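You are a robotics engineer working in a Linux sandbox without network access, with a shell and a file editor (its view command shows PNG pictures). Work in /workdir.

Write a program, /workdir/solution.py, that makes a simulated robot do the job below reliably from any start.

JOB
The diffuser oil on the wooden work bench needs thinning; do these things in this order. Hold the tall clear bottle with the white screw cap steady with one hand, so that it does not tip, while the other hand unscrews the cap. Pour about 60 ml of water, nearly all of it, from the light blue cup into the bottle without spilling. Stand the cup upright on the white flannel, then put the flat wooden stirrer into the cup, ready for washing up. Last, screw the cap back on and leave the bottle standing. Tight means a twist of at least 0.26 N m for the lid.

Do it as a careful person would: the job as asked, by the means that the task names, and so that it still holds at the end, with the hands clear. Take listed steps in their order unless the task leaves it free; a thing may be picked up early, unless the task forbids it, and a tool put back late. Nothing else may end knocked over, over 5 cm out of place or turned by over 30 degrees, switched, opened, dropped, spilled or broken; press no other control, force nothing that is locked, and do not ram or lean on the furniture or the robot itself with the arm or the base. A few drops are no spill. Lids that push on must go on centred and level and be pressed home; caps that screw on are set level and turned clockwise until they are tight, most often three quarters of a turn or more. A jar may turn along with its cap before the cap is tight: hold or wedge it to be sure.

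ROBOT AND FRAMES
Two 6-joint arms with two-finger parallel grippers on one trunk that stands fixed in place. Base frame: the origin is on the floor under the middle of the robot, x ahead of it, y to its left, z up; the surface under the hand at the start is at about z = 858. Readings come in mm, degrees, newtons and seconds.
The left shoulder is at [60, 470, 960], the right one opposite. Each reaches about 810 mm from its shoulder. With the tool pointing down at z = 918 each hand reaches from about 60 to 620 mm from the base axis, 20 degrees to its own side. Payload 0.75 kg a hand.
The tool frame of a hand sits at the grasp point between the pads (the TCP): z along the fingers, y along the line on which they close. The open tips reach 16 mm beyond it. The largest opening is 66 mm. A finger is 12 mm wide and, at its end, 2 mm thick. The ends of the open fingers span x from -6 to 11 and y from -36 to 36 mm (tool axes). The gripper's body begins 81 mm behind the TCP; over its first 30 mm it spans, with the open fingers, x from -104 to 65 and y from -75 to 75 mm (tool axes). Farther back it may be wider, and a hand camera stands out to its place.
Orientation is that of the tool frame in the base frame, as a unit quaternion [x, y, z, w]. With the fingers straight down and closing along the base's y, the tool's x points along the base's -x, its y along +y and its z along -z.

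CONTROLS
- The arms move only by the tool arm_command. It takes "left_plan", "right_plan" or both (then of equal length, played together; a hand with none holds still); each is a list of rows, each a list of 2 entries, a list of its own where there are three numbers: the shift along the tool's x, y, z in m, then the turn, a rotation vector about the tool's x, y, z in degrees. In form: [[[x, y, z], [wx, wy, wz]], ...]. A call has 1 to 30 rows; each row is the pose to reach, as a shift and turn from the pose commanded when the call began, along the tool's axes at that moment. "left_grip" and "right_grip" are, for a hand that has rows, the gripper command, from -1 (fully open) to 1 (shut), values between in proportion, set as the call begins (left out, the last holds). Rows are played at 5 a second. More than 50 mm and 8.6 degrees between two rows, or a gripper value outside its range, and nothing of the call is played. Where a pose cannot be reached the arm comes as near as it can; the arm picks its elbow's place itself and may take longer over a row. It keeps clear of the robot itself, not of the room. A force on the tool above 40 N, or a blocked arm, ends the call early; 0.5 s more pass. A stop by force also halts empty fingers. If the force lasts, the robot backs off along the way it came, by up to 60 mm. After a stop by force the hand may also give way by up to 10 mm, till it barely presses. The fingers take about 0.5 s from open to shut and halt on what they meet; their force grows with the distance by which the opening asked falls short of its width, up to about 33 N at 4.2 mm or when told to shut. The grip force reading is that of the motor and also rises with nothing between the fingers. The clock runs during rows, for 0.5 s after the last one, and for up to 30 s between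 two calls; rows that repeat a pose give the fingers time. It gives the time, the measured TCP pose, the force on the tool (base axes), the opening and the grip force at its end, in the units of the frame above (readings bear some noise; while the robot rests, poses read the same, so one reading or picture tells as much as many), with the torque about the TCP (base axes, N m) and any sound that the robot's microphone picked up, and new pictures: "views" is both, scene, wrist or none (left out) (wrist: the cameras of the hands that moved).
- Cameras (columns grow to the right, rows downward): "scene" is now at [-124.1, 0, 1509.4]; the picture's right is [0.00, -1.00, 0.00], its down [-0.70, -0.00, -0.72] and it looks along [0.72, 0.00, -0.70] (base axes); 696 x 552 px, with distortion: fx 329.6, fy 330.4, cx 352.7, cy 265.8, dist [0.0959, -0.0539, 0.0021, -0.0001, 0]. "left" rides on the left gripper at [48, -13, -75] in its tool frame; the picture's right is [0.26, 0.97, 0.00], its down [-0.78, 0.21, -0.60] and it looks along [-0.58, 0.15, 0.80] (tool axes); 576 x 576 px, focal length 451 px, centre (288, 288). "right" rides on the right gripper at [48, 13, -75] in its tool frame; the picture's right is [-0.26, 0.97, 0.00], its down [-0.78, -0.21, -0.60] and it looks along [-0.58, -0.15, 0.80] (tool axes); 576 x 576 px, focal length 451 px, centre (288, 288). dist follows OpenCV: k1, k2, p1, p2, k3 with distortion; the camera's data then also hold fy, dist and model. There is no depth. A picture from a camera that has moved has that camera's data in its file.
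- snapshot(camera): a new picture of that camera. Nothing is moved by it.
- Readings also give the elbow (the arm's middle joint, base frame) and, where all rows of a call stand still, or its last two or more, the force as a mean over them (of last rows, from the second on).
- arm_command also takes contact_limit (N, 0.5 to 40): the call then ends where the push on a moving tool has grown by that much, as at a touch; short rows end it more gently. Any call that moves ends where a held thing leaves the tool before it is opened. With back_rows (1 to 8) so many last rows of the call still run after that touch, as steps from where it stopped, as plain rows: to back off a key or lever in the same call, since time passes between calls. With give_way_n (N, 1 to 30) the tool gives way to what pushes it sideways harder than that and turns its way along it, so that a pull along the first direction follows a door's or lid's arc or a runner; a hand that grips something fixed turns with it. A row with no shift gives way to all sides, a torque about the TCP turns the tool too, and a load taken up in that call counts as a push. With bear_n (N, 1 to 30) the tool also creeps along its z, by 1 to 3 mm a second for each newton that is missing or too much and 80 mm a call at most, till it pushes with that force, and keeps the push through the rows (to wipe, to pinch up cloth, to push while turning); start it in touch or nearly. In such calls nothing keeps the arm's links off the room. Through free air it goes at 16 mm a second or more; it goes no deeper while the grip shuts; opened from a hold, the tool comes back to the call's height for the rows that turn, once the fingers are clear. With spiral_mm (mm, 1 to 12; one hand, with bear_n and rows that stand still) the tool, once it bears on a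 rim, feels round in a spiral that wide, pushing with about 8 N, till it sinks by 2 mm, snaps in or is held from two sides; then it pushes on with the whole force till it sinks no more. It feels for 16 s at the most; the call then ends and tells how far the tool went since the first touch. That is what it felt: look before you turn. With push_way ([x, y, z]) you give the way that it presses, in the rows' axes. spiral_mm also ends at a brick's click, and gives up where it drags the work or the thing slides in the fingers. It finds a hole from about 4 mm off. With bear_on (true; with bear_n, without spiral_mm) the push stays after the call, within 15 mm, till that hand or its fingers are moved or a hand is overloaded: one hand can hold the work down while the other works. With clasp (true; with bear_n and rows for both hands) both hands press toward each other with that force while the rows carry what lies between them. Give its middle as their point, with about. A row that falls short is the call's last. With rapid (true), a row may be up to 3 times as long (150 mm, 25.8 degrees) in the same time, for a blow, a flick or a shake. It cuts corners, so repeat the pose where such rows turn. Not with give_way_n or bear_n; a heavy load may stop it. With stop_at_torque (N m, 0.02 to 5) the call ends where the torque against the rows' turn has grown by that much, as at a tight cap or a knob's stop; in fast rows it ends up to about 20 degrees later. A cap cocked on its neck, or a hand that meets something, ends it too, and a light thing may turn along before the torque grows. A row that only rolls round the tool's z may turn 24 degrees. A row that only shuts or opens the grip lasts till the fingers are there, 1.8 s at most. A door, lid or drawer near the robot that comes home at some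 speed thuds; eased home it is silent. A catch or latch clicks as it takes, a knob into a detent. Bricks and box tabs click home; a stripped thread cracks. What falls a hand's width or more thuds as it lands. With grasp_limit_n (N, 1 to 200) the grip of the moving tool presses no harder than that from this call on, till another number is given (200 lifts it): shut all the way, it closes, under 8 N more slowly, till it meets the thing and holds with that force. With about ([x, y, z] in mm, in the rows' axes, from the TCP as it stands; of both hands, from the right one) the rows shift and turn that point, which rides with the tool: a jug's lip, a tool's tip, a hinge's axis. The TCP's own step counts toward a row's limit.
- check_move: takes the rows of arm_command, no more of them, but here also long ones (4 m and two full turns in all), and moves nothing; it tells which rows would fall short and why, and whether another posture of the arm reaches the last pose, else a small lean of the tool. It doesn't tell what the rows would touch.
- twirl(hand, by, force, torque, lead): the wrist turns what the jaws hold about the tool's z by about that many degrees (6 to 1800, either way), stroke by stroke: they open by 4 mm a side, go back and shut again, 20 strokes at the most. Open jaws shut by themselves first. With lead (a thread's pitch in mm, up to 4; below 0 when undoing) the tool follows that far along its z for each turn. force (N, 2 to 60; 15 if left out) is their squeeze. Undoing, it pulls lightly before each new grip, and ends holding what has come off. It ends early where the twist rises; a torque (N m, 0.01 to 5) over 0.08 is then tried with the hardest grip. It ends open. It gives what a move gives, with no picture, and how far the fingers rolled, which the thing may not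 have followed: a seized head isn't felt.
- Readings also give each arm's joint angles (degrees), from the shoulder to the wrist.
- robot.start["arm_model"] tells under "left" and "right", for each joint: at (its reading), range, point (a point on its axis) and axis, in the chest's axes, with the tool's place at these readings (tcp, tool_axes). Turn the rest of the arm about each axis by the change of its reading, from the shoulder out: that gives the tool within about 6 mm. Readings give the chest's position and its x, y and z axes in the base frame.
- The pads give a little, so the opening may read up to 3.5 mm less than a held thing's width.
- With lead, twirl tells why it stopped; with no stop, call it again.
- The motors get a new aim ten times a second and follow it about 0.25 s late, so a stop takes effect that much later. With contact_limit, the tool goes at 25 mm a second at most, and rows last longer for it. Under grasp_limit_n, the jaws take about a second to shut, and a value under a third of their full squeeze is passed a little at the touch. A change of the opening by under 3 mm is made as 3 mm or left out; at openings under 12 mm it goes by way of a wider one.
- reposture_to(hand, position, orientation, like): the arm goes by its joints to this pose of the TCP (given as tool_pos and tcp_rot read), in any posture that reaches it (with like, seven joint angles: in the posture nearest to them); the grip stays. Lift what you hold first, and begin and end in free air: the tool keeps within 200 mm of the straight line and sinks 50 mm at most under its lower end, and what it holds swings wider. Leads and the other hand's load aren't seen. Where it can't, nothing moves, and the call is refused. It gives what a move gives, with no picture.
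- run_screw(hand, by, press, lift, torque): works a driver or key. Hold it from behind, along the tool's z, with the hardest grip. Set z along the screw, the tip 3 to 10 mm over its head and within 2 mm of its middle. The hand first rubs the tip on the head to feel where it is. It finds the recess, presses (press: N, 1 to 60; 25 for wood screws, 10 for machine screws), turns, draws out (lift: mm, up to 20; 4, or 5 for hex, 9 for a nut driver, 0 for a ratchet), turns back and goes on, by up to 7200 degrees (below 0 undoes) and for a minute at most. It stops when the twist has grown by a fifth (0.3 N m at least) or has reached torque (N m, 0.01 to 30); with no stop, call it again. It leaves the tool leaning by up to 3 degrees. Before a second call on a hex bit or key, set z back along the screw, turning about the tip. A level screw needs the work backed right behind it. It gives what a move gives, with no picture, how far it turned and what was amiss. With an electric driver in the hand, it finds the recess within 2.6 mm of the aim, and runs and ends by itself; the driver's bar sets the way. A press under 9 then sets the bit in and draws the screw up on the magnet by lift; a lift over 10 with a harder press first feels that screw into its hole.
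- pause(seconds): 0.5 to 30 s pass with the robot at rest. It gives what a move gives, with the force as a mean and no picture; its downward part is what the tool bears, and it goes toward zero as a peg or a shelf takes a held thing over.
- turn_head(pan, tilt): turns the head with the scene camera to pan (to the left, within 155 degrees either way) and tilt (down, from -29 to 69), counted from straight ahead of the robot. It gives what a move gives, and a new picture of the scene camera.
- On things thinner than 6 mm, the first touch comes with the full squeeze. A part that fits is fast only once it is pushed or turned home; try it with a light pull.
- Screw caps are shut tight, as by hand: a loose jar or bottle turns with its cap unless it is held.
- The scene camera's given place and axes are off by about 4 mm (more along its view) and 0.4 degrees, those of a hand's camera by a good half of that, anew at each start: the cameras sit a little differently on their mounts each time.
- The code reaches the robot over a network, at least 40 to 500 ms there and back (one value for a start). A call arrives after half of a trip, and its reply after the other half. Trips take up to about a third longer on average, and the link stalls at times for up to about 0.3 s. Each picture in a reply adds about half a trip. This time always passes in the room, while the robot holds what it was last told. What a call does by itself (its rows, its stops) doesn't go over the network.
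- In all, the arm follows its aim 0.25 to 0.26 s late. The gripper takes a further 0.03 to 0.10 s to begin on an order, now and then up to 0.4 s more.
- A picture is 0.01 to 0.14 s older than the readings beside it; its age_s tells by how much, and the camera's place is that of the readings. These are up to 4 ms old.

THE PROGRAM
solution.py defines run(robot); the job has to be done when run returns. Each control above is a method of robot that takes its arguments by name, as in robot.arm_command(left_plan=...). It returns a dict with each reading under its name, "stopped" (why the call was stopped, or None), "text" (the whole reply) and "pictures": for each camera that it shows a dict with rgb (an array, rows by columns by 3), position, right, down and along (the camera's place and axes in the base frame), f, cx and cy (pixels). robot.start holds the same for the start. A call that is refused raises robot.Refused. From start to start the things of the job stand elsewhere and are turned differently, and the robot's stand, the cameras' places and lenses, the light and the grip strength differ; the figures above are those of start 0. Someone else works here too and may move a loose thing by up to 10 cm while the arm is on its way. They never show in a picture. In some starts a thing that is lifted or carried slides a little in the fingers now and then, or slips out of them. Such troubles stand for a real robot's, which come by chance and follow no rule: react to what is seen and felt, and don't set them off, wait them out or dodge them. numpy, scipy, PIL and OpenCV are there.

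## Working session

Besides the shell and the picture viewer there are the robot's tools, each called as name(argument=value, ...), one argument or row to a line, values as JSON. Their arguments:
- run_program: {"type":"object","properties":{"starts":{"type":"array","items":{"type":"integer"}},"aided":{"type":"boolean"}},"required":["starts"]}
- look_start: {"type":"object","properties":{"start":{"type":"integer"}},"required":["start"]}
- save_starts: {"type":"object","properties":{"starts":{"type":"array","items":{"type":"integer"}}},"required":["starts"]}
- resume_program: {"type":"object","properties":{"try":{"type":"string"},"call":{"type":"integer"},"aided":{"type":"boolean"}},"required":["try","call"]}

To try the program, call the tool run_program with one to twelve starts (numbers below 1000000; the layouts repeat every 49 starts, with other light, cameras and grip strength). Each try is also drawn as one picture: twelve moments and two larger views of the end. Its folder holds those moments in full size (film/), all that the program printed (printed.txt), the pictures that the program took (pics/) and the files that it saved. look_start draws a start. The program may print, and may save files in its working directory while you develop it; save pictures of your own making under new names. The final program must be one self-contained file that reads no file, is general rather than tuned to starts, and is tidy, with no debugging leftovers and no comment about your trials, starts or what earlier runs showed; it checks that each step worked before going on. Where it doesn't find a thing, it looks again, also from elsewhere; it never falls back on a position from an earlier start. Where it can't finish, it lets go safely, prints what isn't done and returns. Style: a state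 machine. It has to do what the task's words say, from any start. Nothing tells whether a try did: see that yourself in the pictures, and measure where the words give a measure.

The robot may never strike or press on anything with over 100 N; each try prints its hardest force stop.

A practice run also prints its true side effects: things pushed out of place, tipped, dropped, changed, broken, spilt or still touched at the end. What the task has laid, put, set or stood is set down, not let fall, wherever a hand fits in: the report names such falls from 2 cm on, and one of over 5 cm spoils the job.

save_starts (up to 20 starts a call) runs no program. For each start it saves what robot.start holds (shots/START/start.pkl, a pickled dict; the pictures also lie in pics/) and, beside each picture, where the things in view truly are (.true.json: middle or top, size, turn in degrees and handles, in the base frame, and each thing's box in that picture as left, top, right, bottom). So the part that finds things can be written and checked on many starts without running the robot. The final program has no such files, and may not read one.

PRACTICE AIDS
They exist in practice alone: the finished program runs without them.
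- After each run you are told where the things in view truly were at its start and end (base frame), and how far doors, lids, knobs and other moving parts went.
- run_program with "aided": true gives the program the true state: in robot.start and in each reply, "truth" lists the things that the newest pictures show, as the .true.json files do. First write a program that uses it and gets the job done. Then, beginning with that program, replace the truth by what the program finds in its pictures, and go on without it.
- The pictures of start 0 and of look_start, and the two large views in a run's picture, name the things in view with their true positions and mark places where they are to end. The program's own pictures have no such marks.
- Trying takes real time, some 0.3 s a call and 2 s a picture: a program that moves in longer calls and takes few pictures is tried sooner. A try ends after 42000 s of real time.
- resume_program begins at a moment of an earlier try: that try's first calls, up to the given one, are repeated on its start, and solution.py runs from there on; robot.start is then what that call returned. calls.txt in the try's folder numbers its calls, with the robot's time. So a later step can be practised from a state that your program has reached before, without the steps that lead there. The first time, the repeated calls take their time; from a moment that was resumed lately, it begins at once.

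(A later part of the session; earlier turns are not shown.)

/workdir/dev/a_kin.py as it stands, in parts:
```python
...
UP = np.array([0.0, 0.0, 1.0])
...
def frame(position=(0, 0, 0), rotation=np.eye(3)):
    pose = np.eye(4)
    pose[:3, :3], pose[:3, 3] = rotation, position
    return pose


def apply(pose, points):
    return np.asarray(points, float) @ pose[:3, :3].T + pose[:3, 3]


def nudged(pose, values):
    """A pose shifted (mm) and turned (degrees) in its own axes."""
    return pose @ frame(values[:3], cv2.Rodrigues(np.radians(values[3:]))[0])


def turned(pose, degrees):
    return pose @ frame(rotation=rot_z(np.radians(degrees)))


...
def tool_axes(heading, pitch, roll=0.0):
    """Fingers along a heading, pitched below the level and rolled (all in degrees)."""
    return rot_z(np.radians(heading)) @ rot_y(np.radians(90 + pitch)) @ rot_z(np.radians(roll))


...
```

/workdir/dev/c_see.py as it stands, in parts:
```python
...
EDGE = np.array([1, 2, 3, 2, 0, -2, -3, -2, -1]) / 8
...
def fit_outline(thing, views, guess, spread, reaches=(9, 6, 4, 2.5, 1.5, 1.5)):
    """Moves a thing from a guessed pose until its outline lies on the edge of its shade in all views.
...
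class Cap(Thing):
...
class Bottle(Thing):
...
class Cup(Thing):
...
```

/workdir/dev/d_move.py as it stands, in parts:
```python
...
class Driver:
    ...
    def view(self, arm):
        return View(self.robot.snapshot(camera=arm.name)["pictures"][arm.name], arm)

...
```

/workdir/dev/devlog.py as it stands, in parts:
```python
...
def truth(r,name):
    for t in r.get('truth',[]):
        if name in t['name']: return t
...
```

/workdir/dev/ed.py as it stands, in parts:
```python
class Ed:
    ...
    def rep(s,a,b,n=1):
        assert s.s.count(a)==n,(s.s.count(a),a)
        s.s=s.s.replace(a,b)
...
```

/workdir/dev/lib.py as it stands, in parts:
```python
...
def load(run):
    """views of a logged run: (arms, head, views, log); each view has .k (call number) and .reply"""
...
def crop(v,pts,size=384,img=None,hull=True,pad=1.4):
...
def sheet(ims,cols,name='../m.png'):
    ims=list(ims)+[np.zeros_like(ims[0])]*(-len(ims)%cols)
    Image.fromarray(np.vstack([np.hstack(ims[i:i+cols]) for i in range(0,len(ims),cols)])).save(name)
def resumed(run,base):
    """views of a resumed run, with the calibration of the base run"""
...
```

```bash
cd /workdir/dev && cat c_see.py d_move.py e_plan.py
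```

```text
# ---------------------------------------------------------------- seeing

WOOD = np.array([176.0, 138.0, 95.0])
CELL = 2.5
EDGE = np.array([1, 2, 3, 2, 0, -2, -3, -2, -1]) / 8
RIDGE = np.array([1, 2, 3, 4, 5, 4, 3, 2, 1]) / 25


def sample(image, pixels):
    """Values of an image at a table of pixels; NaN outside it."""
    return cv2.remap(image.astype(np.float32), pixels.astype(np.float32), None, cv2.INTER_LINEAR,
                     borderValue=[np.nan] * 4)


def level_grid(low, high, z, step=CELL):
    axes = np.arange(low[0], high[0], step), np.arange(low[1], high[1], step), z
    return np.stack(np.meshgrid(*axes, indexing="ij"), -1)[:, :, 0]


def mosaic(views, shade, grid):
    """The mean shade that the views show at the points of a grid; 0 where none shows them."""
    values = np.array([sample(shade(view), view.project(grid)) for view in views])
    return np.nansum(values, 0) / (np.isfinite(values).sum(0) + 0.06 * len(views))


def balance(views, bench):
    """Gives each camera the colour gains under which the bench has the colour of wood."""
    patch = level_grid((370, -450), (560, 550), bench, 5)
    for carrier in {view.carrier for view in views}:
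        colours = np.concatenate([sample(v.rgb, v.project(patch)) for v in views if v.carrier is carrier])
        colours = colours[colours.max(2) > 50]
        tint = np.median(colours / np.maximum(colours[:, 1:2], 1), 0)
        carrier.gains = (WOOD / (tint * np.median(colours[:, 1]))).astype(np.float32)


def wooden(view):
    _, red, blue = view.tints
    return ramp(np.abs(red - 0.26), 0.16, 0.11) * ramp(np.abs(blue + 0.41), 0.22, 0.16)


def pale_wood(view):
    level, red, blue = view.tints
    woody = ramp(np.abs(red - 0.2), 0.22, 0.16) * ramp(np.abs(blue + 0.34), 0.3, 0.22)
    return woody * (np.log(level / WOOD[2]) + blue)


def light_blue(view):
    _, red, blue = view.tints
    return ramp(blue - red, -0.2, 0.25) * ramp(blue, -0.2, -0.02)


def dark_blue(view):
    _, red, blue = view.tints
    return ramp(blue + red / 2, 0.02, 0.45)


def white(view):
    level, red, blue = view.tints
    return ramp(np.hypot(red, blue), 0.45, 0.05) * ramp(level, -40, 170)


def outline(view, points):
    """Samples on the outline of a convex body: weights on its points, and outward normals in the picture."""
    pixels = view.project(points)
    hull = cv2.convexHull(pixels.astype(np.float32), returnPoints=False).ravel()
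    after = np.roll(hull, -1)
    edges = pixels[after] - pixels[hull]
    lengths = np.linalg.norm(edges, axis=1) + 1e-9
    ends = np.cumsum(lengths)
    marks = np.linspace(0, ends[-1], int(np.clip(ends[-1] / 4, 20, 300)), endpoint=False)
    edge = np.searchsorted(ends, marks)
    weights = np.zeros((len(marks), len(points)))
    weights[np.arange(len(marks)), hull[edge]] = (ends[edge] - marks) / lengths[edge]
    weights[np.arange(len(marks)), after[edge]] += 1 - weights.sum(1)
    return weights, edges[edge, ::-1] * [1, -1] / lengths[edge, None]


def fit_outline(thing, views, guess, spread, reaches=(9, 6, 4, 2.5, 1.5, 1.5)):
    """Moves a thing from a guessed pose until its outline lies on the edge of its shade in all views.

    The spread is the guess's doubt along and about its axes; the reaches are how far the edge is sought, in mm.
    Returns the pose and the share of the visible outline that fits.
    """
    sights = [(view, part, shade(view), kernel) for view in views for part, shade, kernel in thing.parts
              if view.sees(apply(guess, part)).mean() > 0.2]
    values, share = np.zeros(6), 0.0
    prior = 1 / (np.array(spread) + 1e-3)
    for reach in reaches:
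        slopes, misses, fitting, visible = [np.diag(prior)], [-values * prior], 0.0, 0
        poses = [nudged(guess, values + 0.01 * e) for e in np.eye(7)[:, 1:]]
        for view, part, image, kernel in sights:
            points = apply(poses[0], part)
            weights, normals = outline(view, points)
            pixels = view.project(np.array([apply(pose, weights @ part) for pose in poses]))
            span = max(1.5, reach * view.focal[0] / np.linalg.norm(points.mean(0) - view.origin))
            steps = np.arange(-int(2 * span) - 4, int(2 * span) + 5) / 2
            profiles = sample(image, pixels[0, :, None] + steps[:, None] * normals[:, None])
            signs = ndimage.correlate1d(profiles, kernel, axis=1)[:, 4:-4]
            steps, seen = steps[4:-4], np.isfinite(signs[:, signs.shape[1] // 2])
            signs = np.nan_to_num(signs)
            best = (signs * (1 - 0.4 * (steps / span) ** 2)).argmax(1)
            miss, strength = steps[best], ramp(signs[np.arange(len(best)), best], 0.03, 0.15) * seen
            fitting += np.sum(strength * (np.abs(miss) < max(1.1, 0.7 * span)))
            visible += seen.sum()
            trust = np.sqrt(strength / (1 + (2.5 * miss / span) ** 2)) / 2
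            slopes.append((np.sum((pixels[1:] - pixels[0]) * normals, 2) * trust).T / 0.01)
            misses.append(miss * trust)
        values = values + np.linalg.lstsq(np.concatenate(slopes), np.concatenate(misses), rcond=None)[0]
        share = fitting / max(visible, 25)
    return nudged(guess, values), share


def disc(diameter):
    return cv2.getStructuringElement(cv2.MORPH_ELLIPSE, (int(diameter / CELL) | 1,) * 2)


def search(thing, views, grid):
    """The three poses on a level grid at which a thing's marks stand out most from the wood, with their scores."""
    maps = [mosaic(views, shade, grid + UP * z) for _, shade, z in thing.marks]
    maps = [ramp(cv2.morphologyEx(image, cv2.MORPH_TOPHAT, disc(thing.width)), 0, thing.contrast) for image in maps]
    wood = mosaic(views, wooden, grid)
    scores = np.zeros((len(thing.yaws), *wood.shape), np.float32)
    for score, yaw in zip(scores, np.radians(thing.yaws)):
        for image, (shapes, _, _) in zip(maps, thing.marks):
            inside = np.zeros((111, 111), np.uint8)
            for shape in shapes:
                corners = np.round((shape @ rot_z(yaw).T)[:, 1::-1] / CELL + 55).astype(np.int32)
                cv2.fillConvexPoly(inside, cv2.convexHull(corners), 1)
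            border = cv2.dilate(inside, disc(28)) - inside
            score += (cv2.filter2D(image, -1, inside / inside.sum())
                      + cv2.filter2D(0.3 * wood - image, -1, border / border.sum())) / len(maps)
    for _ in range(3):
        k, i, j = np.unravel_index(scores.argmax(), scores.shape)
        yield turned(frame(grid[i, j]), thing.yaws[k]), scores[k, i, j]
        scores[:, np.linalg.norm(grid - grid[i, j], axis=2) < 25] = -1


def locate(thing, views, grid, height_doubt=1.0):
    """The pose of a thing that stands somewhere on a level grid, and how sure that is (0 to about 1)."""
    spread = [10, 10, height_doubt, 0, 0, 15 * (len(thing.yaws) > 1)]
    found = []
    for guess, score in search(thing, views, grid):
        for yaw in thing.yaw_tries:
            pose, _ = fit_outline(thing, views, turned(guess, yaw), np.multiply(spread, [1, 1, 0, 0, 0, 1]),
                                  np.minimum([20, 14, 9], thing.width / 6))
            pose, share = fit_outline(thing, views, pose, spread, (6, 4, 2.5, 1.5, 1.5))
            found.append((pose, share * max(score, 0) ** 0.5))
    return max(found, key=lambda fit: fit[1])


# ---------------------------------------------------------------- the things of the job

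def ring(radius, z, count=40, squareness=2.0):
    a = np.linspace(0, 2 * np.pi, count, endpoint=False)
    ways = np.c_[np.cos(a), np.sin(a)]
    return np.c_[radius * ways / np.linalg.norm(ways, squareness, axis=1)[:, None], np.full(count, float(z))]


def box(xs, ys, zs):
    return np.array(list(itertools.product(xs, ys, zs)), float)


def balls(*groups):
    """Spheres (x, y, z, radius) from pairs of centres and a radius."""
    return np.concatenate([np.insert(np.reshape(centres, (-1, 3)) * 1.0, 3, radius, 1) for centres, radius in groups])


class Thing:
    """A loose thing. Its frame lies in the middle of its foot, z up.

    It is searched for at all `yaws` by its `marks`, level cuts (shapes, shade, height) that are narrower than `width`.
    Its pose is fitted by its convex `parts` (points, shade, kernel). `body` holds the spheres that it fills.
    """

    yaws = yaw_tries = [0]
    contrast = 0.7
    mass = 0.0
    pose = None

    @property
    def place(self):
        return self.pose[:3, 3]


class Cap(Thing):
    name, width = "cap", 70
    SHAPE = np.r_[ring(19.1, 0), ring(18.3, 28.5), ring(17, 30)]
    parts = [(SHAPE, white, EDGE)]
    marks = [([SHAPE], white, 5), ([SHAPE], white, 28)]
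    body = balls((np.r_[ring(11, 8, 6), ring(11, 22, 6)], 8))


class Bottle(Thing):
    name, width, yaws, yaw_tries = "bottle", 130, (0, 45), (0, 30, 60)
    NECK, CAP_SEAT, MOUTH = 171.0, 186.5, 213.0
    LABEL = np.r_[ring(38.7, 22, 60, 3.3), ring(38.7, 106.5, 60, 3.3)]
    BELLY = [(LABEL, white, EDGE), (ring(38, 108.5, 60, 3.3), dark_blue, RIDGE)]
    COLLAR = np.r_[ring(19, 181), ring(19, 185)]
    body = balls((box([0], [0], [46, 75, 105]), 46), ([0, 0, 140], 30), (box([0], [0], [178, 196]), 18))
    shut = True

    @property
    def parts(self):
        return [*self.BELLY, (Cap.SHAPE + UP * self.CAP_SEAT if self.shut else self.COLLAR, white, EDGE)]

    @property
    def marks(self):
        return [([self.LABEL], white, 50)] + [([Cap.SHAPE], white, self.CAP_SEAT + 20)] * self.shut


class Cup(Thing):
    name, width = "cup", 130
    RIM, HEIGHT = 32.7, 85.5
    parts = [(np.r_[ring(27.3, 0), ring(RIM, HEIGHT)], light_blue, EDGE)]
    marks = [([ring(27.3 + z / 16, 0)], light_blue, z) for z in (5, 45, 82)]
    body = balls((np.concatenate([ring(19.5 + z / 16, z, 10) for z in (8, 31, 55, 78)]), 8))


class Stirrer(Thing):
    """The paddle is at its +x end."""

    name, width, yaws, contrast = "stirrer", 32, range(0, 360, 3), 0.25
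    SHAPES = [box([-90, 50], [-6, 6], [0, 6]), box([50, 90], [-10, 10], [0, 6])]
    parts = [(shape, pale_wood, EDGE) for shape in SHAPES]
    marks = [(SHAPES, pale_wood, 5)]
    body = balls((box(range(-84, 50, 12), [0], [6]), 6), (box([58, 70, 84], [-4, 4], [6]), 6))


class Flannel(Thing):
    name, width, yaws = "flannel", 200, range(0, 90, 6)
    THICK = 4.5
    SHAPE = box([-79, 79], [-79, 79], [3])
    parts = [(SHAPE, white, EDGE)]
    marks = [([SHAPE], white, 4)]
    body = np.zeros((0, 4))


# ---------------------------------------------------------------- driving the robot

MAX_OPENING = 66.0
SURVEY = {
    "left": [[-6, -61, 132, 81, 72, 67], [-8, 11, 61, 78, 108, 46], [7, 19, 47, 60, 104, 55],
             [82, 5, 60, -20, 118, 87], [80, -2, 88, -63, 91, -41], [63, 13, 70, -74, 101, -120],
             [50, 20, 51, -52, 78, -153], [81, -24, 112, -68, 35, -162], [-26, -40, 106, 18, 84, -119]],
    "right": [[-5, 9, 55, 18, 112, -85], [0, 7, 76, 91, 80, 74], [-32, -55, 131, 84, 72, 116],
              [5, -60, 129, 52, 62, 68], [30, 22, 46, 38, 91, 34], [73, -9, 96, -44, 48, 163],
              [63, -15, 102, -74, 38, -83], [56, 25, 43, -50, 87, -129], [79, -16, 85, -32, 116, 13]],
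}


class Driver:
    """Plays joint paths as rows, makes up for the soft joints and keeps the readings."""

    def __init__(self, robot):
        self.robot = robot
        self.arms = {name: Arm(name, robot.start) for name in HANDS}
        self.head = Head()
        self.reply = robot.start

    def call(self, control, **arguments):
        try:
            self.reply = getattr(self.robot, control)(**arguments)
        except self.robot.Refused as refusal:
            raise Trouble(f"{control} was refused: {refusal}") from None
        for arm in self.arms.values():
            if arm.name + "_joint angles" in self.reply:
                arm.note(self.reply)
        return self.reply

    def view(self, arm):
        return View(self.robot.snapshot(camera=arm.name)["pictures"][arm.name], arm)

    def scene(self, pan=0.0, tilt=48.0):
        return View(self.call("turn_head", pan=float(pan), tilt=float(tilt))["pictures"]["scene"], self.head)

    def send(self, aims, **options):
        """Plays lists of motor aims, all of one length, for one or both arms."""
        poses = {arm: [arm.chain(q)[0] for q in [arm.aim, *rows]] for arm, rows in aims.items()}
        sizes = np.max([[gap_between(a, b) for a, b in zip(p, p[1:])] for p in poses.values()], 0)
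        parts = (sizes / [45, 7.5]).max(1).astype(int) + 1
        times = np.concatenate([k + np.arange(1, n + 1) / n for k, n in enumerate(parts)])
        aims = {arm: resample([arm.aim, *rows], np.arange(len(rows) + 1), times) for arm, rows in aims.items()}
        for batch in np.array_split(np.arange(len(times)), -(-len(times) // 30)):
            plans = {}
            for arm, rows in aims.items():
                undo = np.linalg.inv(arm.chain(arm.aim)[0])
                steps = [undo @ arm.chain(q)[0] for q in rows[batch]]
                plans[arm.name + "_plan"] = [
                    [(s[:3, 3] / 1000).tolist(), Rot.from_matrix(s[:3, :3]).as_rotvec(degrees=True).tolist()]
                    for s in steps]
            reply = self.call("arm_command", **plans, **options)
            for arm, rows in aims.items():
                arm.aim = rows[batch[-1]]
                if reply["stopped"]:
                    self.rejoin(arm)
            if reply["stopped"]:
                break
        return reply

    def rejoin(self, arm):
        """Takes up an arm's state after the robot has moved or stopped it by itself."""
        arm.goal = arm.joints
        arm.aim = arm.read - arm.trail(arm.goal, 0)
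        arm.way, arm.trim = np.zeros(6), np.zeros(6)

    def anchor(self, arm):
        """In free air: commands the present aim outright, so that later rows start from a known pose."""
        pose = arm.chain(arm.aim)[0]
        self.call("reposture_to", hand=arm.name, position=pose[:3, 3].tolist(),
                  orientation=Rot.from_matrix(pose[:3, :3]).as_quat().tolist(),
                  like=np.insert(np.degrees(arm.aim), 2, 0).tolist())
        arm.trim = np.zeros(6)

    def play(self, paths, speed=150.0, spin=36.0, **options):
        """Moves along joint paths, easing in and out; speed is in mm and spin in degrees a second."""
        paths = {arm: np.array([arm.goal, *path]) for arm, path in paths.items()}
        clocks = {}
        for arm, path in paths.items():
            poses = [arm.chain(q)[0] for q in path]
            sizes = np.array([gap_between(a, b) for a, b in zip(poses, poses[1:])]) / [speed, spin]
            swing = np.degrees(np.abs(np.diff(path, axis=0)).max(1)) / (1.6 * spin)
            clocks[arm] = np.r_[0, np.cumsum(np.maximum(sizes.max(1), swing) + 1e-6)]
        count = int(5 * max(clock[-1] for clock in clocks.values())) + 3
        pace = np.minimum(np.minimum(np.arange(count) + 1, count - np.arange(count)), 3)
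        aims = {}
        for arm, path in paths.items():
            aims[arm] = []
            for q in resample(path, clocks[arm] / clocks[arm][-1], np.cumsum(pace) / pace.sum()):
                step = q - arm.goal
                arm.way = np.clip(arm.way + step / np.radians(0.08), -1, 1)
                arm.trim = arm.trim * np.exp(-np.abs(step).max() / 0.5)
                arm.goal = q
                aims[arm].append(q - arm.zero - arm.trail(q, arm.way) + arm.trim)
        return self.send(aims, **options)

    def move(self, arm, path, **options):
        if path is None:
            raise Trouble(f"the {arm.name} arm cannot reach where it has to go")
        reply = self.play({arm: path}, **options)
        if reply["stopped"]:
            raise Trouble(f"the {arm.name} arm was stopped: {reply['stopped']}")

    def line(self, arm, *poses, **options):
        self.move(arm, arm.follow(poses, arm.goal), **options)

    def settle(self, arm, within=1.0, tries=4):
        """Trims the motors' aim until the tool rests on its goal."""
        for _ in range(tries):
            distance, angle = gap_between(arm.pose, arm.forward(arm.goal))
            if distance < within and angle < within * 0.7:
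                break
            short = np.clip(arm.goal - arm.joints, -0.03, 0.03)
            short[np.abs(short) < np.radians(0.08)] = 0
            arm.trim = arm.trim + np.where(short * arm.way < 0, 0.3, 0.9) * short
            arm.way = np.where(short == 0, arm.way, np.sign(short))
            self.send({arm: [arm.goal - arm.zero - arm.trail(arm.goal, arm.way) + arm.trim] * 2})

    def grip(self, arm, opening, **options):
        """Sets the fingers' opening; 0 shuts them. Returns the opening reached."""
        order = {arm.name + "_grip": float(np.clip(1 - 2 * opening / MAX_OPENING, -1, 1))}
        self.send({arm: [arm.aim] * 4}, **order, **options)
        return arm.opening

    def survey(self):
        """Pictures of the bench from many postures of both arms, and from the head."""
        views = [self.scene(pan) for pan in (15, -15)]
        for arm in self.arms.values():
            self.anchor(arm)
        for k in range(len(SURVEY["left"])):
            paths = {arm: np.linspace(arm.goal, np.radians(SURVEY[name][k]), 20) for name, arm in self.arms.items()}
            if self.play(paths, speed=220.0)["stopped"]:
                raise Trouble("an arm was stopped while looking round")
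            pictures = self.send({arm: [arm.aim] for arm in paths}, views="wrist")["pictures"]
            views += [View(pictures[arm.name], arm) for arm in paths]
        self.play({arm: np.linspace(arm.goal, READY, 20) for arm in self.arms.values()}, speed=220.0)
        return views


def resample(path, clock, times):
    return np.array([np.interp(times, clock, column) for column in np.transpose(path)]).T


# ---------------------------------------------------------------- keeping clear

FINGER_BALLS = balls((box([-3, 3], [2.5], [12.5]), 3.5), (box([-4.5, 4.5], [5], [0]), 6), (box([-7, 9], [9], [-16]), 9),
                     (box([-11, 14], [13], [-33]), 13), (box([-11, 14], [16], [-52]), 16), ([0, 16, -76], 24))
HAND_BALLS = balls((box([-14, 8], [-58, -29, 0, 29, 58], [-102]), 24), ([44, 0, -92], 21), ([-50, 0, -115], 30),
                   ([-80, 0, -107], 32), ([0, 0, -135], 40), ([15, 0, -170], 45))
HALF_WIDTH, ELBOW_WIDTH = 600.0, 500.0


def moved(pose, spheres):
    return np.c_[apply(pose, spheres[:, :3]), spheres[:, 3]]


def spacing(a, b):
    """The least gap between two sets of spheres."""
    return (cdist(a[:, :3], b[:, :3]) - a[:, 3:] - b[:, 3]).min(initial=np.inf)


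def arm_balls(arm, q, opening):
    """The tool's pose, and the spheres that the hand and the links from shoulder to wrist fill."""
    pose, _, points = arm.chain(q)
    pose, points = frame(arm.error[6:9]) @ pose, points + arm.error[6:9]
    finger = FINGER_BALLS + [0, opening / 2, 0, 0]
    links = balls((points[1] - UP * 50, 95), (np.linspace(points[1], points[2], 6), 42),
                  (np.linspace(points[2], points[3], 8)[1:], 40))
    return pose, moved(pose, np.r_[finger, finger * [1, -1, 1, 1], HAND_BALLS]), links


class Bench:
    """The bench top: where it is bare, and how far any point is from the clutter on it."""

    STEP, TALL = 8.0, 280.0

    def __init__(self, views, z, things):
        self.z = z
        self.grid = level_grid((100, -800), (900, 800), z, self.STEP)
        woods = {view: wooden(view) for view in views}
        levels = np.arange(0, self.TALL + 160, self.STEP)
        air = np.array([mosaic(views, woods.get, self.grid + UP * level) for level in levels[:13]]) > 0.35
        for thing in things:
            for shape in thing.marks[0][0]:
                cells = (apply(thing.pose, shape) - self.grid[0, 0])[:, 1::-1] / self.STEP
                foot = cv2.fillConvexPoly(np.zeros(air.shape[1:], np.uint8), cv2.convexHull(np.int32(cells + 0.5)), 1)
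                air[0] |= ndimage.distance_transform_edt(1 - foot) < 3.5
        labels, _ = ndimage.label(ndimage.binary_opening(air[0], iterations=3))
        top = labels == 1 + np.bincount(labels.ravel())[1:].argmax()
        columns = np.flatnonzero(top.any(0) & (np.abs(self.grid[0, :, 1]) < 450))
        edge = np.polyval(np.polyfit(columns, top.argmax(0)[columns], 1), np.arange(top.shape[1]))
        self.depth = (np.arange(len(top))[:, None] - edge) * self.STEP
        self.heights = np.where(air.any(0), air.argmax(0) * self.STEP, self.TALL) * (self.depth > 150)
        self.bare = (ndimage.distance_transform_edt(air[0] & (self.depth > 0)) - 1) * self.STEP
        filled = ndimage.grey_dilation(self.heights, 3)[..., None] > levels
        filled |= np.maximum.accumulate(self.heights == self.TALL)[..., None] & (levels < self.TALL)
        self.distances = ndimage.distance_transform_edt(~filled) * self.STEP

    def look_up(self, table, points):
        cells = (points - self.grid[0, 0]) / self.STEP
        return ndimage.map_coordinates(table, cells.T[:table.ndim], order=1, mode="nearest")

    def clearance(self, spheres):
        """The least gap between spheres and the clutter, or the sides of the robot's own space."""
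        gaps = np.minimum(self.look_up(self.distances, spheres[:, :3]), HALF_WIDTH - np.abs(spheres[:, 1]))
        return (gaps - spheres[:, 3]).min()
```

```bash
cd /workdir/dev && cat devlog.py lib.py ed.py t.py t2.py; cat exp10.py
```

```text
import pickle, time
class Logged:
    def __init__(self, robot):
        self._r=robot; self.start=robot.start; self.Refused=robot.Refused; self.log=[('start',{},robot.start)]
    def __getattr__(self,name):
        def f(**kw):
            r=getattr(self._r,name)(**kw); self.log.append((name,kw,r)); return r
        return f
    def save(self): pickle.dump(self.log,open('log.pkl','wb'))
np.set_printoptions(suppress=True,linewidth=200,precision=1)
def truth(r,name):
    for t in r.get('truth',[]):
        if name in t['name']: return t
class _P(pickle.Pickler):
    def persistent_id(self,o):
        if isinstance(o,Logged): return 'ROBOT'
        n=getattr(o,'__name__',None) if callable(o) else None
        if n and globals().get(n) is o and o.__module__==Logged.__module__: return n
class _U(pickle.Unpickler):
    def persistent_load(self,n): return self.robot if n=='ROBOT' else globals()[n]
def checkpoint(robot,obj,name):
    with open(f'ck_{name}.pkl','wb') as f: _P(f).dump(obj)
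    print('[ck',name,len(robot.log)-1,']',end=' ')
def restore(robot,path):
    u=_U(open('/workdir/runs/'+path,'rb')); u.robot=robot
    return u.load()
def after_survey(robot,run):
    log=pickle.load(open(f'/workdir/runs/{run}/log.pkl','rb')); st=robot.start; robot.start=log[0][2]
    d=Driver(robot); robot.start=st
    for c,e in zip([*d.arms.values(),d.head],pickle.load(open(f'/workdir/runs/{run}/cal.pkl','rb'))[0]): c.error=e
    for a in d.arms.values(): a.note(st); d.rejoin(a); d.anchor(a)
    return d
def brief(r):
    return ' | '.join(l for l in r['text'].split('\n') if not any(k in l for k in ('tool_pos','tcp_rot','joint angles','elbow','chest','head pan','allow a turn')))
def tr(d,*names):
    return '; '.join('%s %s y%s t%s'%(n,t['centre'],t.get('yaw'),t.get('tilt')) for n in names for t in [truth(d.reply,n)] if t)
import os
os.environ['OMP_NUM_THREADS']='1'; os.environ['OPENBLAS_NUM_THREADS']='1'
import glob,sys
_here=os.path.dirname(os.path.abspath(__file__))
for _f in sorted(glob.glob(_here+'/[a-z]_*.py'))+[_here+'/devlog.py']:
    exec(compile(open(_f).read(),_f,'exec'))
def load(run):
    """views of a logged run: (arms, head, views, log); each view has .k (call number) and .reply"""
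    log=pickle.load(open(run+'/log.pkl','rb'))
    arms={h:Arm(h,log[0][2]) for h in HANDS}; head=Head(); views=[]
    for k,(n,kw,r) in enumerate(log):
        for a in arms.values():
            if a.name+'_joint angles' in r: a.note(r)
        for c,p in r['pictures'].items():
            v=View(p,head if c=='scene' else arms[c]); v.k=k; v.reply=r; v.cam=c; views.append(v)
    return arms,head,views,log
from PIL import Image
def prep(run):
    arms,head,views,log=load(run); cs=[*arms.values(),head]
    if os.path.exists(run+'/cal.pkl'):
        errs,X=pickle.load(open(run+'/cal.pkl','rb'))
        for c,e in zip(cs,errs): c.error=e
    else:
        X=calibrate(views[3:23],cs); pickle.dump(([c.error for c in cs],X),open(run+'/cal.pkl','wb'))
    for v in views: v.place()
    balance(views[3:23],860.)
    return arms,head,views,log,X
def crop(v,pts,size=384,img=None,hull=True,pad=1.4):
    px=v.project(pts); c=(px.min(0)+px.max(0))/2; r=max(20,(px.max(0)-px.min(0)).max()/2*pad)
    if r>288: c=np.array([288,288.]); r=288
    s=size/(2*r); M=np.array([[s,0,size/2-s*c[0]],[0,s,size/2-s*c[1]]])
    if img is None: img=v.rgb
    elif img.ndim==2: img=np.repeat((np.nan_to_num(img,nan=.3)*255).astype(np.uint8)[...,None],3,2)
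    o=cv2.warpAffine(img,M,(size,size),flags=cv2.INTER_CUBIC)
    if hull: px=v.project(outline(v,pts,6)[0]@pts)
    for p in px*s+M[:,2]: cv2.circle(o,(int(round(p[0])),int(round(p[1]))),1,(255,0,0),-1)
    return o
def sheet(ims,cols,name='../m.png'):
    ims=list(ims)+[np.zeros_like(ims[0])]*(-len(ims)%cols)
    Image.fromarray(np.vstack([np.hstack(ims[i:i+cols]) for i in range(0,len(ims),cols)])).save(name)
def resumed(run,base):
    """views of a resumed run, with the calibration of the base run"""
    arms,head,_,_,_=prep('/workdir/runs/'+base); log=pickle.load(open('/workdir/runs/'+run+'/log.pkl','rb')); views=[]
    for k,(n,kw,r) in enumerate(log):
        for a in arms.values():
            if a.name+'_joint angles' in r: a.note(r)
        for c,p in r['pictures'].items():
            v=View(p,head if c=='scene' else arms[c]); v.k=k; v.reply=r; v.cam=c; views.append(v)
    return arms,head,views,log
NAMES={'bottle':'oil bottle','cup':'beaker','stirrer':'stirrer','flannel':'flannel'}
def tru(log,n):
    for _,_,r in log[:26]:
        for t in r.get('truth',[]):
            if NAMES[n] in t['name'] and (n!='flannel' or min(np.ptp(np.array(t['corners'])[:,:2],axis=0))>140): return t
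def world(run):
    f='/workdir/runs/'+run+'/things.pkl'
    arms,head,views,log,X=prep('/workdir/runs/'+run); views=views[3:23]
    T=[Cup(),Bottle(),Stirrer(),Flannel()]
    if not os.path.exists(f):
        z=np.percentile(X[(X[:,0]>200)&(X[:,0]<800)&(abs(X[:,2]-860)<30),2],20)
        pickle.dump([locate(t,views,level_grid((170,-700),(730,700),z),4)[0] for t in T],open(f,'wb'))
    for t,p in zip(T,pickle.load(open(f,'rb'))): t.pose=p
    return arms,head,views,log,T
class Ed:
    def __init__(s,f): s.f='/workdir/dev/'+f; s.s=open(s.f).read()
    def __enter__(s): return s
    def __exit__(s,t,*a):
        if t is None: open(s.f,'w').write(s.s)
    def rep(s,a,b,n=1):
        assert s.s.count(a)==n,(s.s.count(a),a)
        s.s=s.s.replace(a,b)
    def span(s,a,b,new):
        i=s.s.index(a); j=s.s.index(b,i) if b else len(s.s)
        s.s=s.s[:i]+new+s.s[j:]
from lib import *
NAMES={'bottle':'oil bottle','cup':'beaker','stirrer':'stirrer','flannel':'flannel'}
def tru(log,n):
    for _,_,r in log[:26]:
        for t in r.get('truth',[]):
            if NAMES[n] in t['name'] and (n!='flannel' or min(np.ptp(np.array(t['corners'])[:,:2],axis=0))>140): return t
for run in ('022_start7','022_start19','022_start12','022_start37','022_start29','005_start0','007_start5'):
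    arms,head,views,log,X=prep('../runs/'+run); views=views[3:23]
    z0=tru(log,'cup')['foot_top_z'][0]
    z=np.percentile(X[(X[:,0]>200)&(X[:,0]<800)&(abs(X[:,2]-860)<30),2],20)
    g=level_grid((170,-700),(730,700),z); o='%s %.1f'%(run[4:],z-z0); t0=time.time()
    for T in (Cup(),Bottle(),Stirrer(),Flannel()):
        p,sh=locate(T,views,g,4); sc=next(search(T,views,g))[1]; t=tru(log,T.name)
        e=p[:3,3]-[*t['centre'][:2],z0]; ya=(np.degrees(np.arctan2(p[1,0],p[0,0]))-t.get('yaw',0)+45)%(360 if T.name=='stirrer' else 90)-45
        o+=' | %s %.2f %.2f %s %.0f'%(T.name[:3],sc,sh,e,ya)
    print(o,'%.0fs'%(time.time()-t0))
from lib import *
ims=[]
for run in ('022_start7','022_start19','022_start12','022_start37','022_start29','005_start0'):
    arms,head,views,log,T=world(run); t0=time.time()
    B=Bench(views,T[0].place[2],T); H=(B.distances==0).sum(2)*8
    print(time.time()-t0)
    im=cv2.applyColorMap((H*255/304).astype(np.uint8),cv2.COLORMAP_JET)[...,::-1].copy(); im[H==0]=255; im[B.bare>35]=200
    for t in T:
        c=((t.place-B.grid[0,0])/8).astype(int); im[c[0]-1:c[0]+2,c[1]-1:c[1]+2]=(255,0,255)
    ims.append(cv2.resize(im[::-1,::-1],None,fx=2.5,fy=2.5,interpolation=cv2.INTER_NEAREST))
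sheet(ims,3)
def run(robot):
    robot=Logged(robot)
    try:
        d=restore(robot,'010_start5/ck_c.pkl'); L,R=d.arms.values()
        b=np.array([371.2,193.6,856.7]); c=np.array([331.7,428,856.7])
        def go(a,P):
            q=min(a.postures(P),key=lambda s:abs(s-a.goal).sum()+10*(s[4]<0))
            d.move(a,np.linspace(a.goal,q,20)); d.settle(a)
        G=frame(c+UP*20,tool_axes(-75,45))
        d.grip(L,58); go(L,raised(G,150)); d.line(L,backed(G,50)); d.view(L); d.line(L,G,speed=50); d.settle(L); d.view(L)
        d.grip(L,0); d.view(L); print(L.opening,tr(d,'lid')); d.line(L,raised(G,250)); d.view(L)
        H=backed(frame(b+UP*168,tool_axes(75,5,180)),4)
        go(R,raised(backed(H,80),60)); d.line(R,backed(H,70)); d.view(R); d.line(R,H,speed=50); d.settle(R); d.view(R)
        d.grip(R,0); print(R.opening,np.degrees(R.joints),tr(d,'bottle'))
        def C(h,z): return frame(b+UP*(z+20),tool_axes(h,45))
        d.line(L,C(-25,250),C(-25,218)); d.settle(L,.6); d.view(R); d.view(L); print(tr(d,'lid','bottle'))
        checkpoint(robot,d,'a')
        def st(s): r=d.reply; t=truth(r,'lid'); print(s,'M %.2f/%.2f Fz %.0f w %.1f'%(r['left_moment'][2],r['right_moment'][2],r['left_force'][2],L.opening),L.pose[:3,3]-b,'lag %.1f'%Rot.from_matrix(L.pose[:3,:3]@L.forward(L.goal)[:3,:3].T).as_rotvec(degrees=True)[2],t['centre'][2],t['yaw'],t['tilt'],truth(r,'bottle')['yaw'])
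        z=191; d.line(L,C(-25,z),speed=20); st('set'); d.view(R)
        for k in range(8):
            d.line(L,*[C(-25-90*u,z-u) for u in np.linspace(0,1,7)[1:]]); st(k); d.view(R); z=max(z-1,186.5)
            d.grip(L,52); d.line(L,C(-70,z),C(-25,z)); d.settle(L); d.grip(L,0)
    finally: robot.save()
```

View /workdir/start0/pics/000_scene.png

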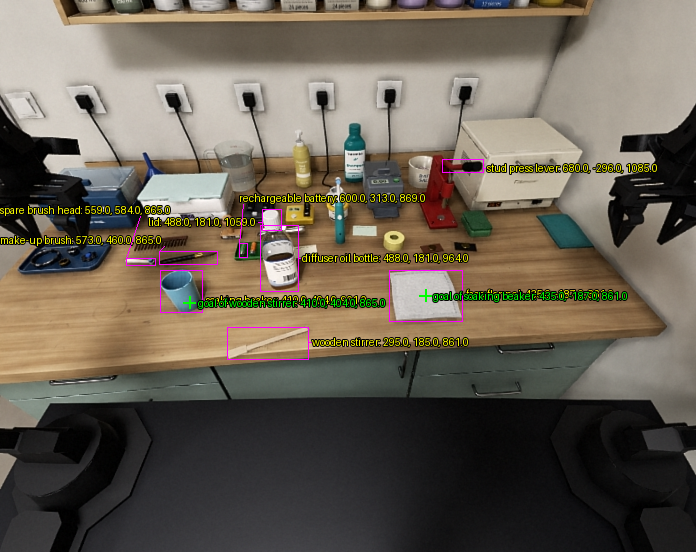

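```bash
cd /workdir/dev && cat exp9.py; ls ../runs; python3 - <<'E'
import pickle,json,glob
import numpy as np
t=json.load(open(sorted(glob.glob('/workdir/shots/0/pics/*scene*.true.json'))[0]))
for x in (t if isinstance(t,list) else t.get('things',t)): print(x)
E
```

```text
def run(robot):
    robot=Logged(robot)
    try:
        d,hold=restore(robot,'012_start5/ck_a.pkl'); L,R=d.arms.values()
        b=np.array([371.2,193.6,856.7]); fwd,gap,spin,side=eval(open('/workdir/dev/par.txt').read())
        def cup(P,u,t,a=-60): return frame(P,rot_z(np.radians(u))@rot_y(np.radians(t)))@frame((-32.7,0,-85.5),rot_z(np.radians(-a)))
        u=-88; U=np.array([np.cos(np.radians(u)),np.sin(np.radians(u)),0])
        def P(t): 
            f=np.interp(t,[0,30,48,62,70],[-45,-24,fwd[0],fwd[0],fwd[1]])
            up=gap+np.clip((f+15)*np.tan(np.radians(86.4-max(t,30))),0,30)+np.interp(t,[0,40,52],[20,4,0])
            return cup(b+UP*(213+up)+U*f+np.cross(UP,U)*side,u,t)@hold
        d.line(L,frame((0,40,0))@L.pose); d.move(L,np.linspace(L.goal,L.postures(frame((0,20,60))@P(0))[0],20)); d.line(L,P(0))
        d.line(L,*[P(x) for x in np.linspace(0,50,12)[1:]],spin=15); d.settle(L,0.7); d.view(R); print(L.pose[:3,3]-P(50)[:3,3])
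        d.line(L,*[P(x) for x in np.linspace(50,76,14)[1:]],spin=spin);  d.view(R); print(L.pose[:3,3]-P(76)[:3,3])
        d.line(L,*[P(x) for x in np.linspace(76,100,8)[1:]],spin=spin); d.view(R)
        d.line(L,*[P(x) for x in np.linspace(100,0,12)[1:]]); d.view(R)
    finally: robot.save()
003_start0
004_start0
004_start49
005_start0
006_start5
007_start5
008_start5
009_start5
010_start5
011_start5
012_start5
013_start5
014_start5
015_start5
016_start5
017_start5
018_start5
019_start5
020_start5
021_start5
022_start12
022_start16
022_start19
022_start29
022_start37
022_start7
023_start16
{'name': 'diffuser oil bottle', 'centre': [488.0, 181.0, 964.0], 'size': [76.0, 76.0, 213.0], 'yaw': -166.0, 'tilt': 0, 'foot_top_z': [858.0, 1071.0], 'box': [260, 225, 298, 291]}
{'name': 'soaking beaker', 'centre': [410.0, 404.0, 901.0], 'size': [66.0, 64.0, 85.0], 'yaw': -110.0, 'tilt': 0, 'foot_top_z': [858.0, 943.0], 'box': [160, 270, 202, 312]}
{'name': 'face flannel', 'centre': [435.0, -187.0, 861.0], 'corners': [[508.0, -105.0, 861.0], [351.0, -110.0, 861.0], [358.0, -267.0, 861.0], [515.0, -262.0, 861.0]], 'top_z': 862.0, 'own_corners': [[351.0, -110.0, 861.0], [358.0, -267.0, 861.0], [515.0, -262.0, 861.0], [508.0, -105.0, 861.0]], 'lies_open': 1.0, 'box': [389, 270, 462, 321]}
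{'name': 'wooden stirrer', 'centre': [295.0, 185.0, 861.0], 'size': [180.0, 20.0, 6.0], 'yaw': 111.0, 'tilt': 0, 'foot_top_z': [857.0, 864.0], 'box': [227, 327, 308, 359]}
{'name': 'lid', 'centre': [488.0, 181.0, 1059.0], 'size': [38.0, 38.0, 30.0], 'yaw': -166.0, 'tilt': 0, 'foot_top_z': [1044.0, 1074.0], 'box': [262, 209, 281, 230]}
{'name': 'make-up brush', 'centre': [573.0, 460.0, 865.0], 'size': [146.0, 14.0, 14.0], 'yaw': -74.0, 'tilt': 9, 'foot_top_z': [857.0, 873.0], 'box': [159, 251, 217, 264]}
{'name': 'spare brush head', 'centre': [559.0, 584.0, 865.0], 'size': [76.0, 14.0, 16.0], 'yaw': -96.0, 'tilt': 1, 'foot_top_z': [856.0, 874.0], 'box': [126, 258, 155, 265]}
{'name': 'stud press lever', 'centre': [680.0, -296.0, 1085.0], 'handles': [[626.0, -300.0, 1113.0]], 'moves': 'turns', 'axis': [0.08, -1.0, 0.0], 'pivot': [816.0, -286.0, 1028.0], 'now': -0.0, 'shut_open': [0.0, 32.0], 'box': [442, 159, 483, 172]}
{'name': 'rechargeable battery', 'centre': [600.0, 313.0, 869.0], 'size': [14.0, 50.0, 14.0], 'yaw': -86.0, 'tilt': 9, 'foot_top_z': [861.0, 877.0], 'box': [239, 243, 247, 257]}
```

```bash
cd /workdir/dev && cat > t3.py <<'E'
from lib import *
arms,head,views,log=resumed('021_start5','007_start5')
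print([(v.k,v.cam) for v in views])
ims=[cv2.resize(views[i].rgb,(384,384)) for i in (0,3,4,5,7,8,11,12)]
arms,head,v2,log=resumed('016_start5','007_start5')
ims+=[cv2.resize(v2[i].rgb,(384,384)) for i in (0,1)]
arms,head,v3,log=resumed('011_start5','007_start5')
print([(v.k,v.cam) for v in v3])
ims+=[cv2.resize(v3[i].rgb,(384,384)) for i in (0,1)]
sheet(ims,4)
E
python3 -W ignore t3.py
```

```text
[(6, 'left'), (9, 'left'), (11, 'left'), (13, 'left'), (21, 'right'), (27, 'right'), (34, 'right'), (35, 'left'), (37, 'right'), (39, 'right'), (44, 'right'), (52, 'right'), (61, 'right'), (66, 'right'), (72, 'right'), (77, 'right'), (83, 'right')]
[(12, 'left'), (15, 'left'), (17, 'left'), (19, 'left'), (21, 'scene')]
```

View /workdir/m.png

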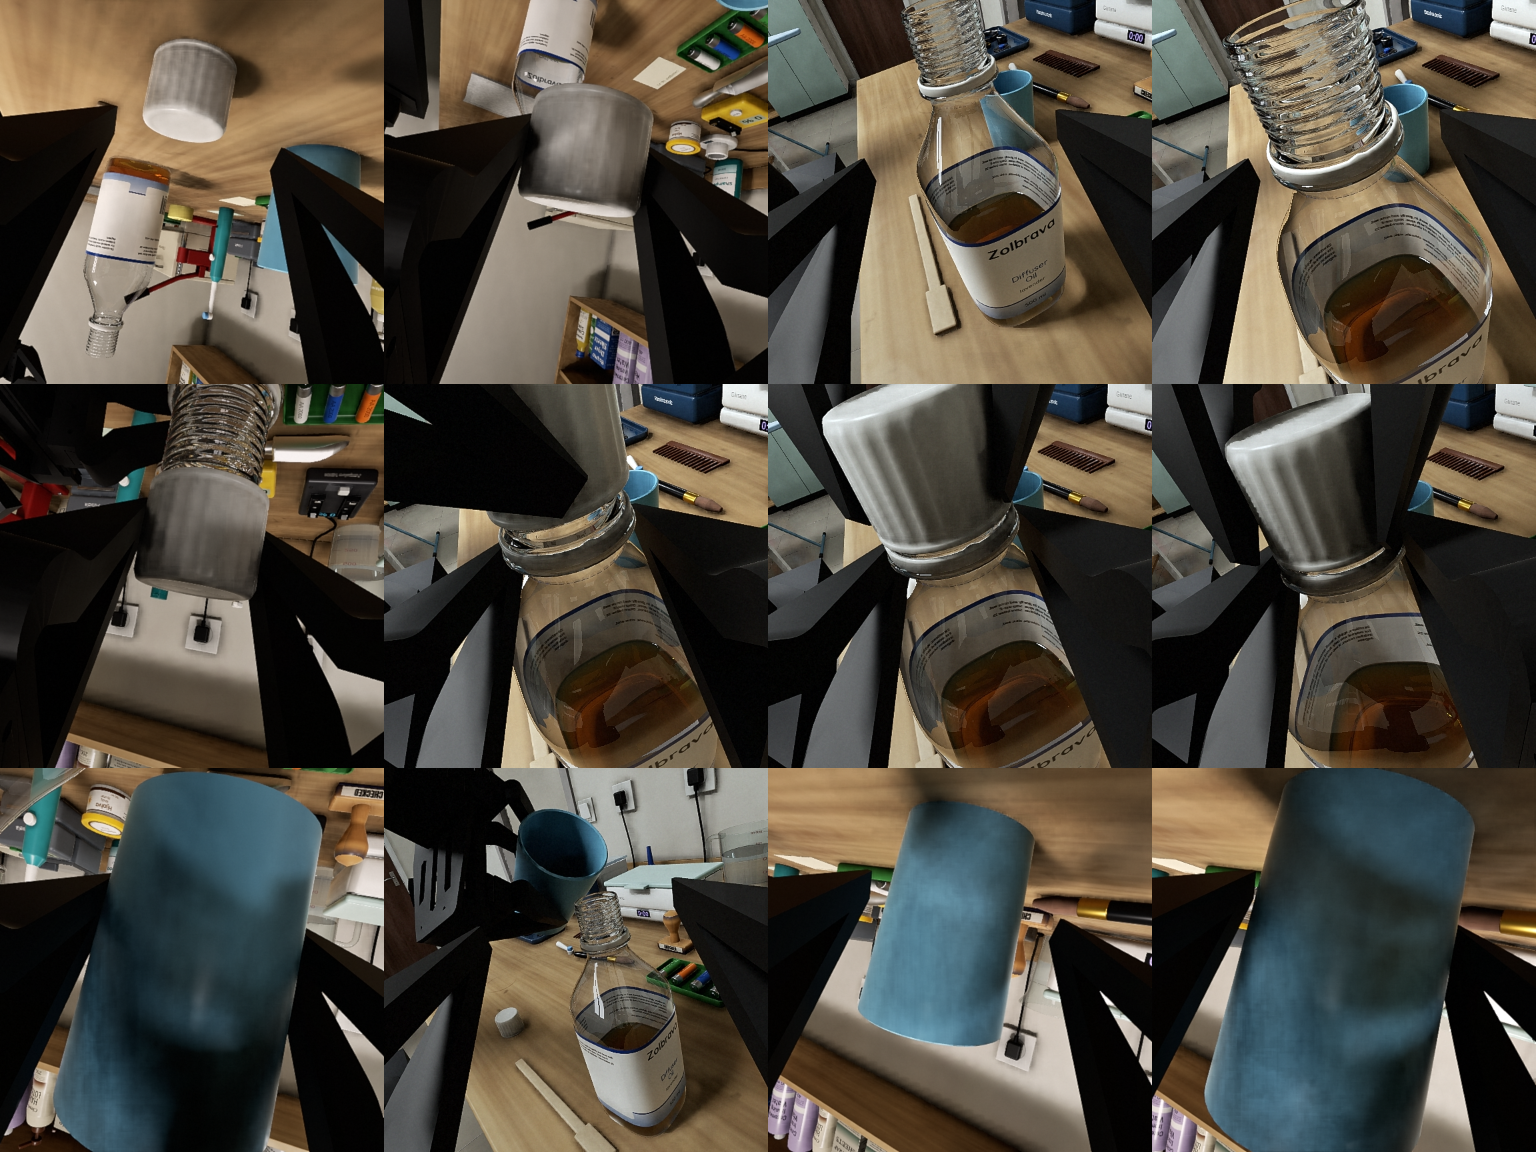

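```bash
cd /workdir/dev && python3 - <<'E'
from ed import Ed
with Ed('c_see.py') as e:
    e.rep('''def outline(view, points):''','''def colours(view):
    """Unlike the shades above this has three channels, and any change of them counts as an edge."""
    level, red, blue = view.tints
    return np.dstack([0.3 * np.log(level), red, blue])


def outline(view, points):''')
    e.rep('def fit_outline(thing, views, guess','def fit_outline(parts, views, guess')
    e.rep('"""Moves a thing from a guessed pose until its outline lies on the edge of its shade in all views.','"""Moves a thing from a guessed pose until its parts\' outlines lie on the edges of their shades in all views.')
    e.rep('for part, shade, kernel in thing.parts','for part, shade, kernel in parts')
    e.rep('''[:, 4:-4]
''','''[:, 4:-4]
            if signs.ndim == 3:
                signs = 0.3 * np.tanh(np.linalg.norm(signs, axis=2) / 0.3)
''')
    e.rep('fit_outline(thing, views','fit_outline(thing.parts, views',2)
with Ed('lib.py') as e:
    e.rep('outline(v,pts,6)','outline(v,pts)')
E
cat > t3.py <<'E'
from lib import *
arms,head,views,log=resumed('021_start5','007_start5')
ims=[]
hold=frame(UP*20,tool_axes(0,45))
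rng=np.random.default_rng(0)
def six(a,b): d=np.linalg.inv(a)@b; return np.r_[d[:3,3],Rot.from_matrix(d[:3,:3]).as_rotvec(degrees=True)]
for i in (2,3,7):
    v=views[i]; g=v.tool@np.linalg.inv(hold)
    for parts in ([(Cap.SHAPE,colours,EDGE)],):
        for k in range(4):
            g2=nudged(g,rng.normal(size=6)*[3,.5,3,0,4,0]*(k>0))
            p,sh=fit_outline(parts,[v],g2,[5,1,5,1,6,0]); print(i,six(g,g2),six(g,p),'%.2f'%sh)
            if k==0: ims.append(crop(v,apply(p,Cap.SHAPE)))
B=Bottle(); B.shut=False
def trp(k):
    for j in range(k,0,-1):
        t=truth(log[j][2],'oil bottle')
        if t: return t
t=trp(21); g=turned(frame([371.2,193.6,856.7]),t['yaw'])
p,sh=fit_outline(B.parts,[views[4]],g,[6,6,1.5,0,0,5]); print('hover',six(g,p),sh); ims.append(crop(views[4],apply(p,np.r_[B.COLLAR,B.LABEL]),hull=False))
for i in (5,6,8,9,10,11,12,13):
    v=views[i]; t=trp(v.k)
    p2,sh=fit_outline(B.BELLY[1:],[v],p,[6,6,1,0,0,20]); print(i,six(p,p2),'%.2f'%sh,t['yaw'],t['tilt'],t['centre'])
    if i in (11,12): ims.append(crop(v,apply(p2,B.BELLY[1][0])))
arms,head,v2,log=resumed('016_start5','007_start5')
hold=frame(UP*35,tool_axes(0,32))
v=v2[0]; g=v.tool@np.linalg.inv(hold)
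for k in range(4):
    g2=nudged(g,rng.normal(size=6)*[3,.5,3,0,4,0]*(k>0))
    p,sh=fit_outline(Cup.parts,[v],g2,[5,1,5,1,6,0]); print('cup',six(g,g2),six(g,p),'%.2f'%sh)
ims.append(crop(v,apply(p,Cup.parts[0][0])))
sheet(ims,4)
E
python3 -W ignore t3.py
```

```text
2 [ 0.  0.  0.  0. -0.  0.] [-0.2  0.8  1.6  3.3  0.2 -0. ] 0.78
2 [ 3.9  0.5 -2.1  0.  -2.5  0. ] [ 0.2  0.7  1.   0.8 -0.1  0. ] 0.92
2 [-7.  -0.1 -3.7  0.  -2.2  0. ] [ 0.5  0.6  0.7 -0.4 -0.3 -0. ] 0.95
2 [ 1.2  0.5 -0.4  0.  -2.7  0. ] [-0.1  0.8  1.6  3.3  0.2  0.1] 0.78
3 [ 0.  0.  0.  0. -0. -0.] [ 0.3  0.5  0.8  0.1 -0.  -0. ] 0.82
3 [-3.  -0.1 -0.5  0.   0.9 -0. ] [-1.3 -0.1  1.1  0.6  1.3 -0. ] 0.78
3 [-2.  -0.1  2.4 -0.  -5.  -0. ] [-7.1 -2.5  5.1 -3.   0.1 -0.1] 0.69
3 [ 4.   0.4  0.8  0.   5.8 -0. ] [ 0.2  0.5  0.8  0.1  0.  -0. ] 0.81
7 [0. 0. 0. 0. 0. 0.] [-5.1 -1.7  1.8 -0.1  3.6  0. ] 0.95
7 [-3.9  0.2  1.3  0.  -4.7  0. ] [-5.3 -1.7  1.7 -0.3  2.9 -0. ] 0.94
7 [-1.3 -0.6  5.2 -0.   1.3  0. ] [-5.2 -1.7  3.3 -1.2 -1.6  0. ] 0.68
7 [4.8 0.7 1.9 0.  0.2 0. ] [-4.9 -1.6  1.7 -0.1  3.4  0. ] 0.95
hover [ 0.2 -1.6 -0.2  0.  -0.  -0.5] 0.8837911022352989
5 [-0.4 -0.3  1.4  0.  -0.   0.7] 0.65 8.0 0 [370.0, 193.0, 963.0]
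6 [ 0.  -0.4  0.3  0.   0.   0.1] 0.68 7.0 0 [370.0, 193.0, 963.0]
8 [-0.2 -0.5  0.5  0.  -0.  -0.2] 0.66 7.0 0 [370.0, 193.0, 963.0]
9 [-0.4  0.1  0.6  0.  -0.  -0.6] 0.69 7.0 0 [370.0, 193.0, 963.0]
10 [ 0.5 -0.   1.2  0.  -0.  -0.9] 0.66 6.0 0 [370.0, 193.0, 963.0]
11 [ 0.4  0.1  1.1  0.  -0.  -1.4] 0.68 6.0 0 [371.0, 193.0, 963.0]
12 [ -4.4   1.   -0.2  -0.   -0.  -32. ] 0.93 -25.0 3 [366.0, 192.0, 964.0]
13 [ -2.    0.4  -0.9  -0.    0.  -38.2] 0.87 -38.0 3 [367.0, 191.0, 964.0]
cup [ 0.  0.  0.  0. -0. -0.] [-1.3  0.6  0.  -0.2  0.5 -0. ] 0.98
cup [ 0.1  1.   0.6 -0.  -1.5 -0. ] [-1.3  0.6  0.  -0.1  0.5 -0. ] 0.98
cup [-3.8  0.3  1.7 -0.  -3.  -0. ] [-1.3  0.6  0.  -0.2  0.5 -0. ] 0.98
cup [-0.9  0.8 -1.3  0.   1.  -0. ] [-1.3  0.6  0.1 -0.2  0.5  0. ] 0.98
```

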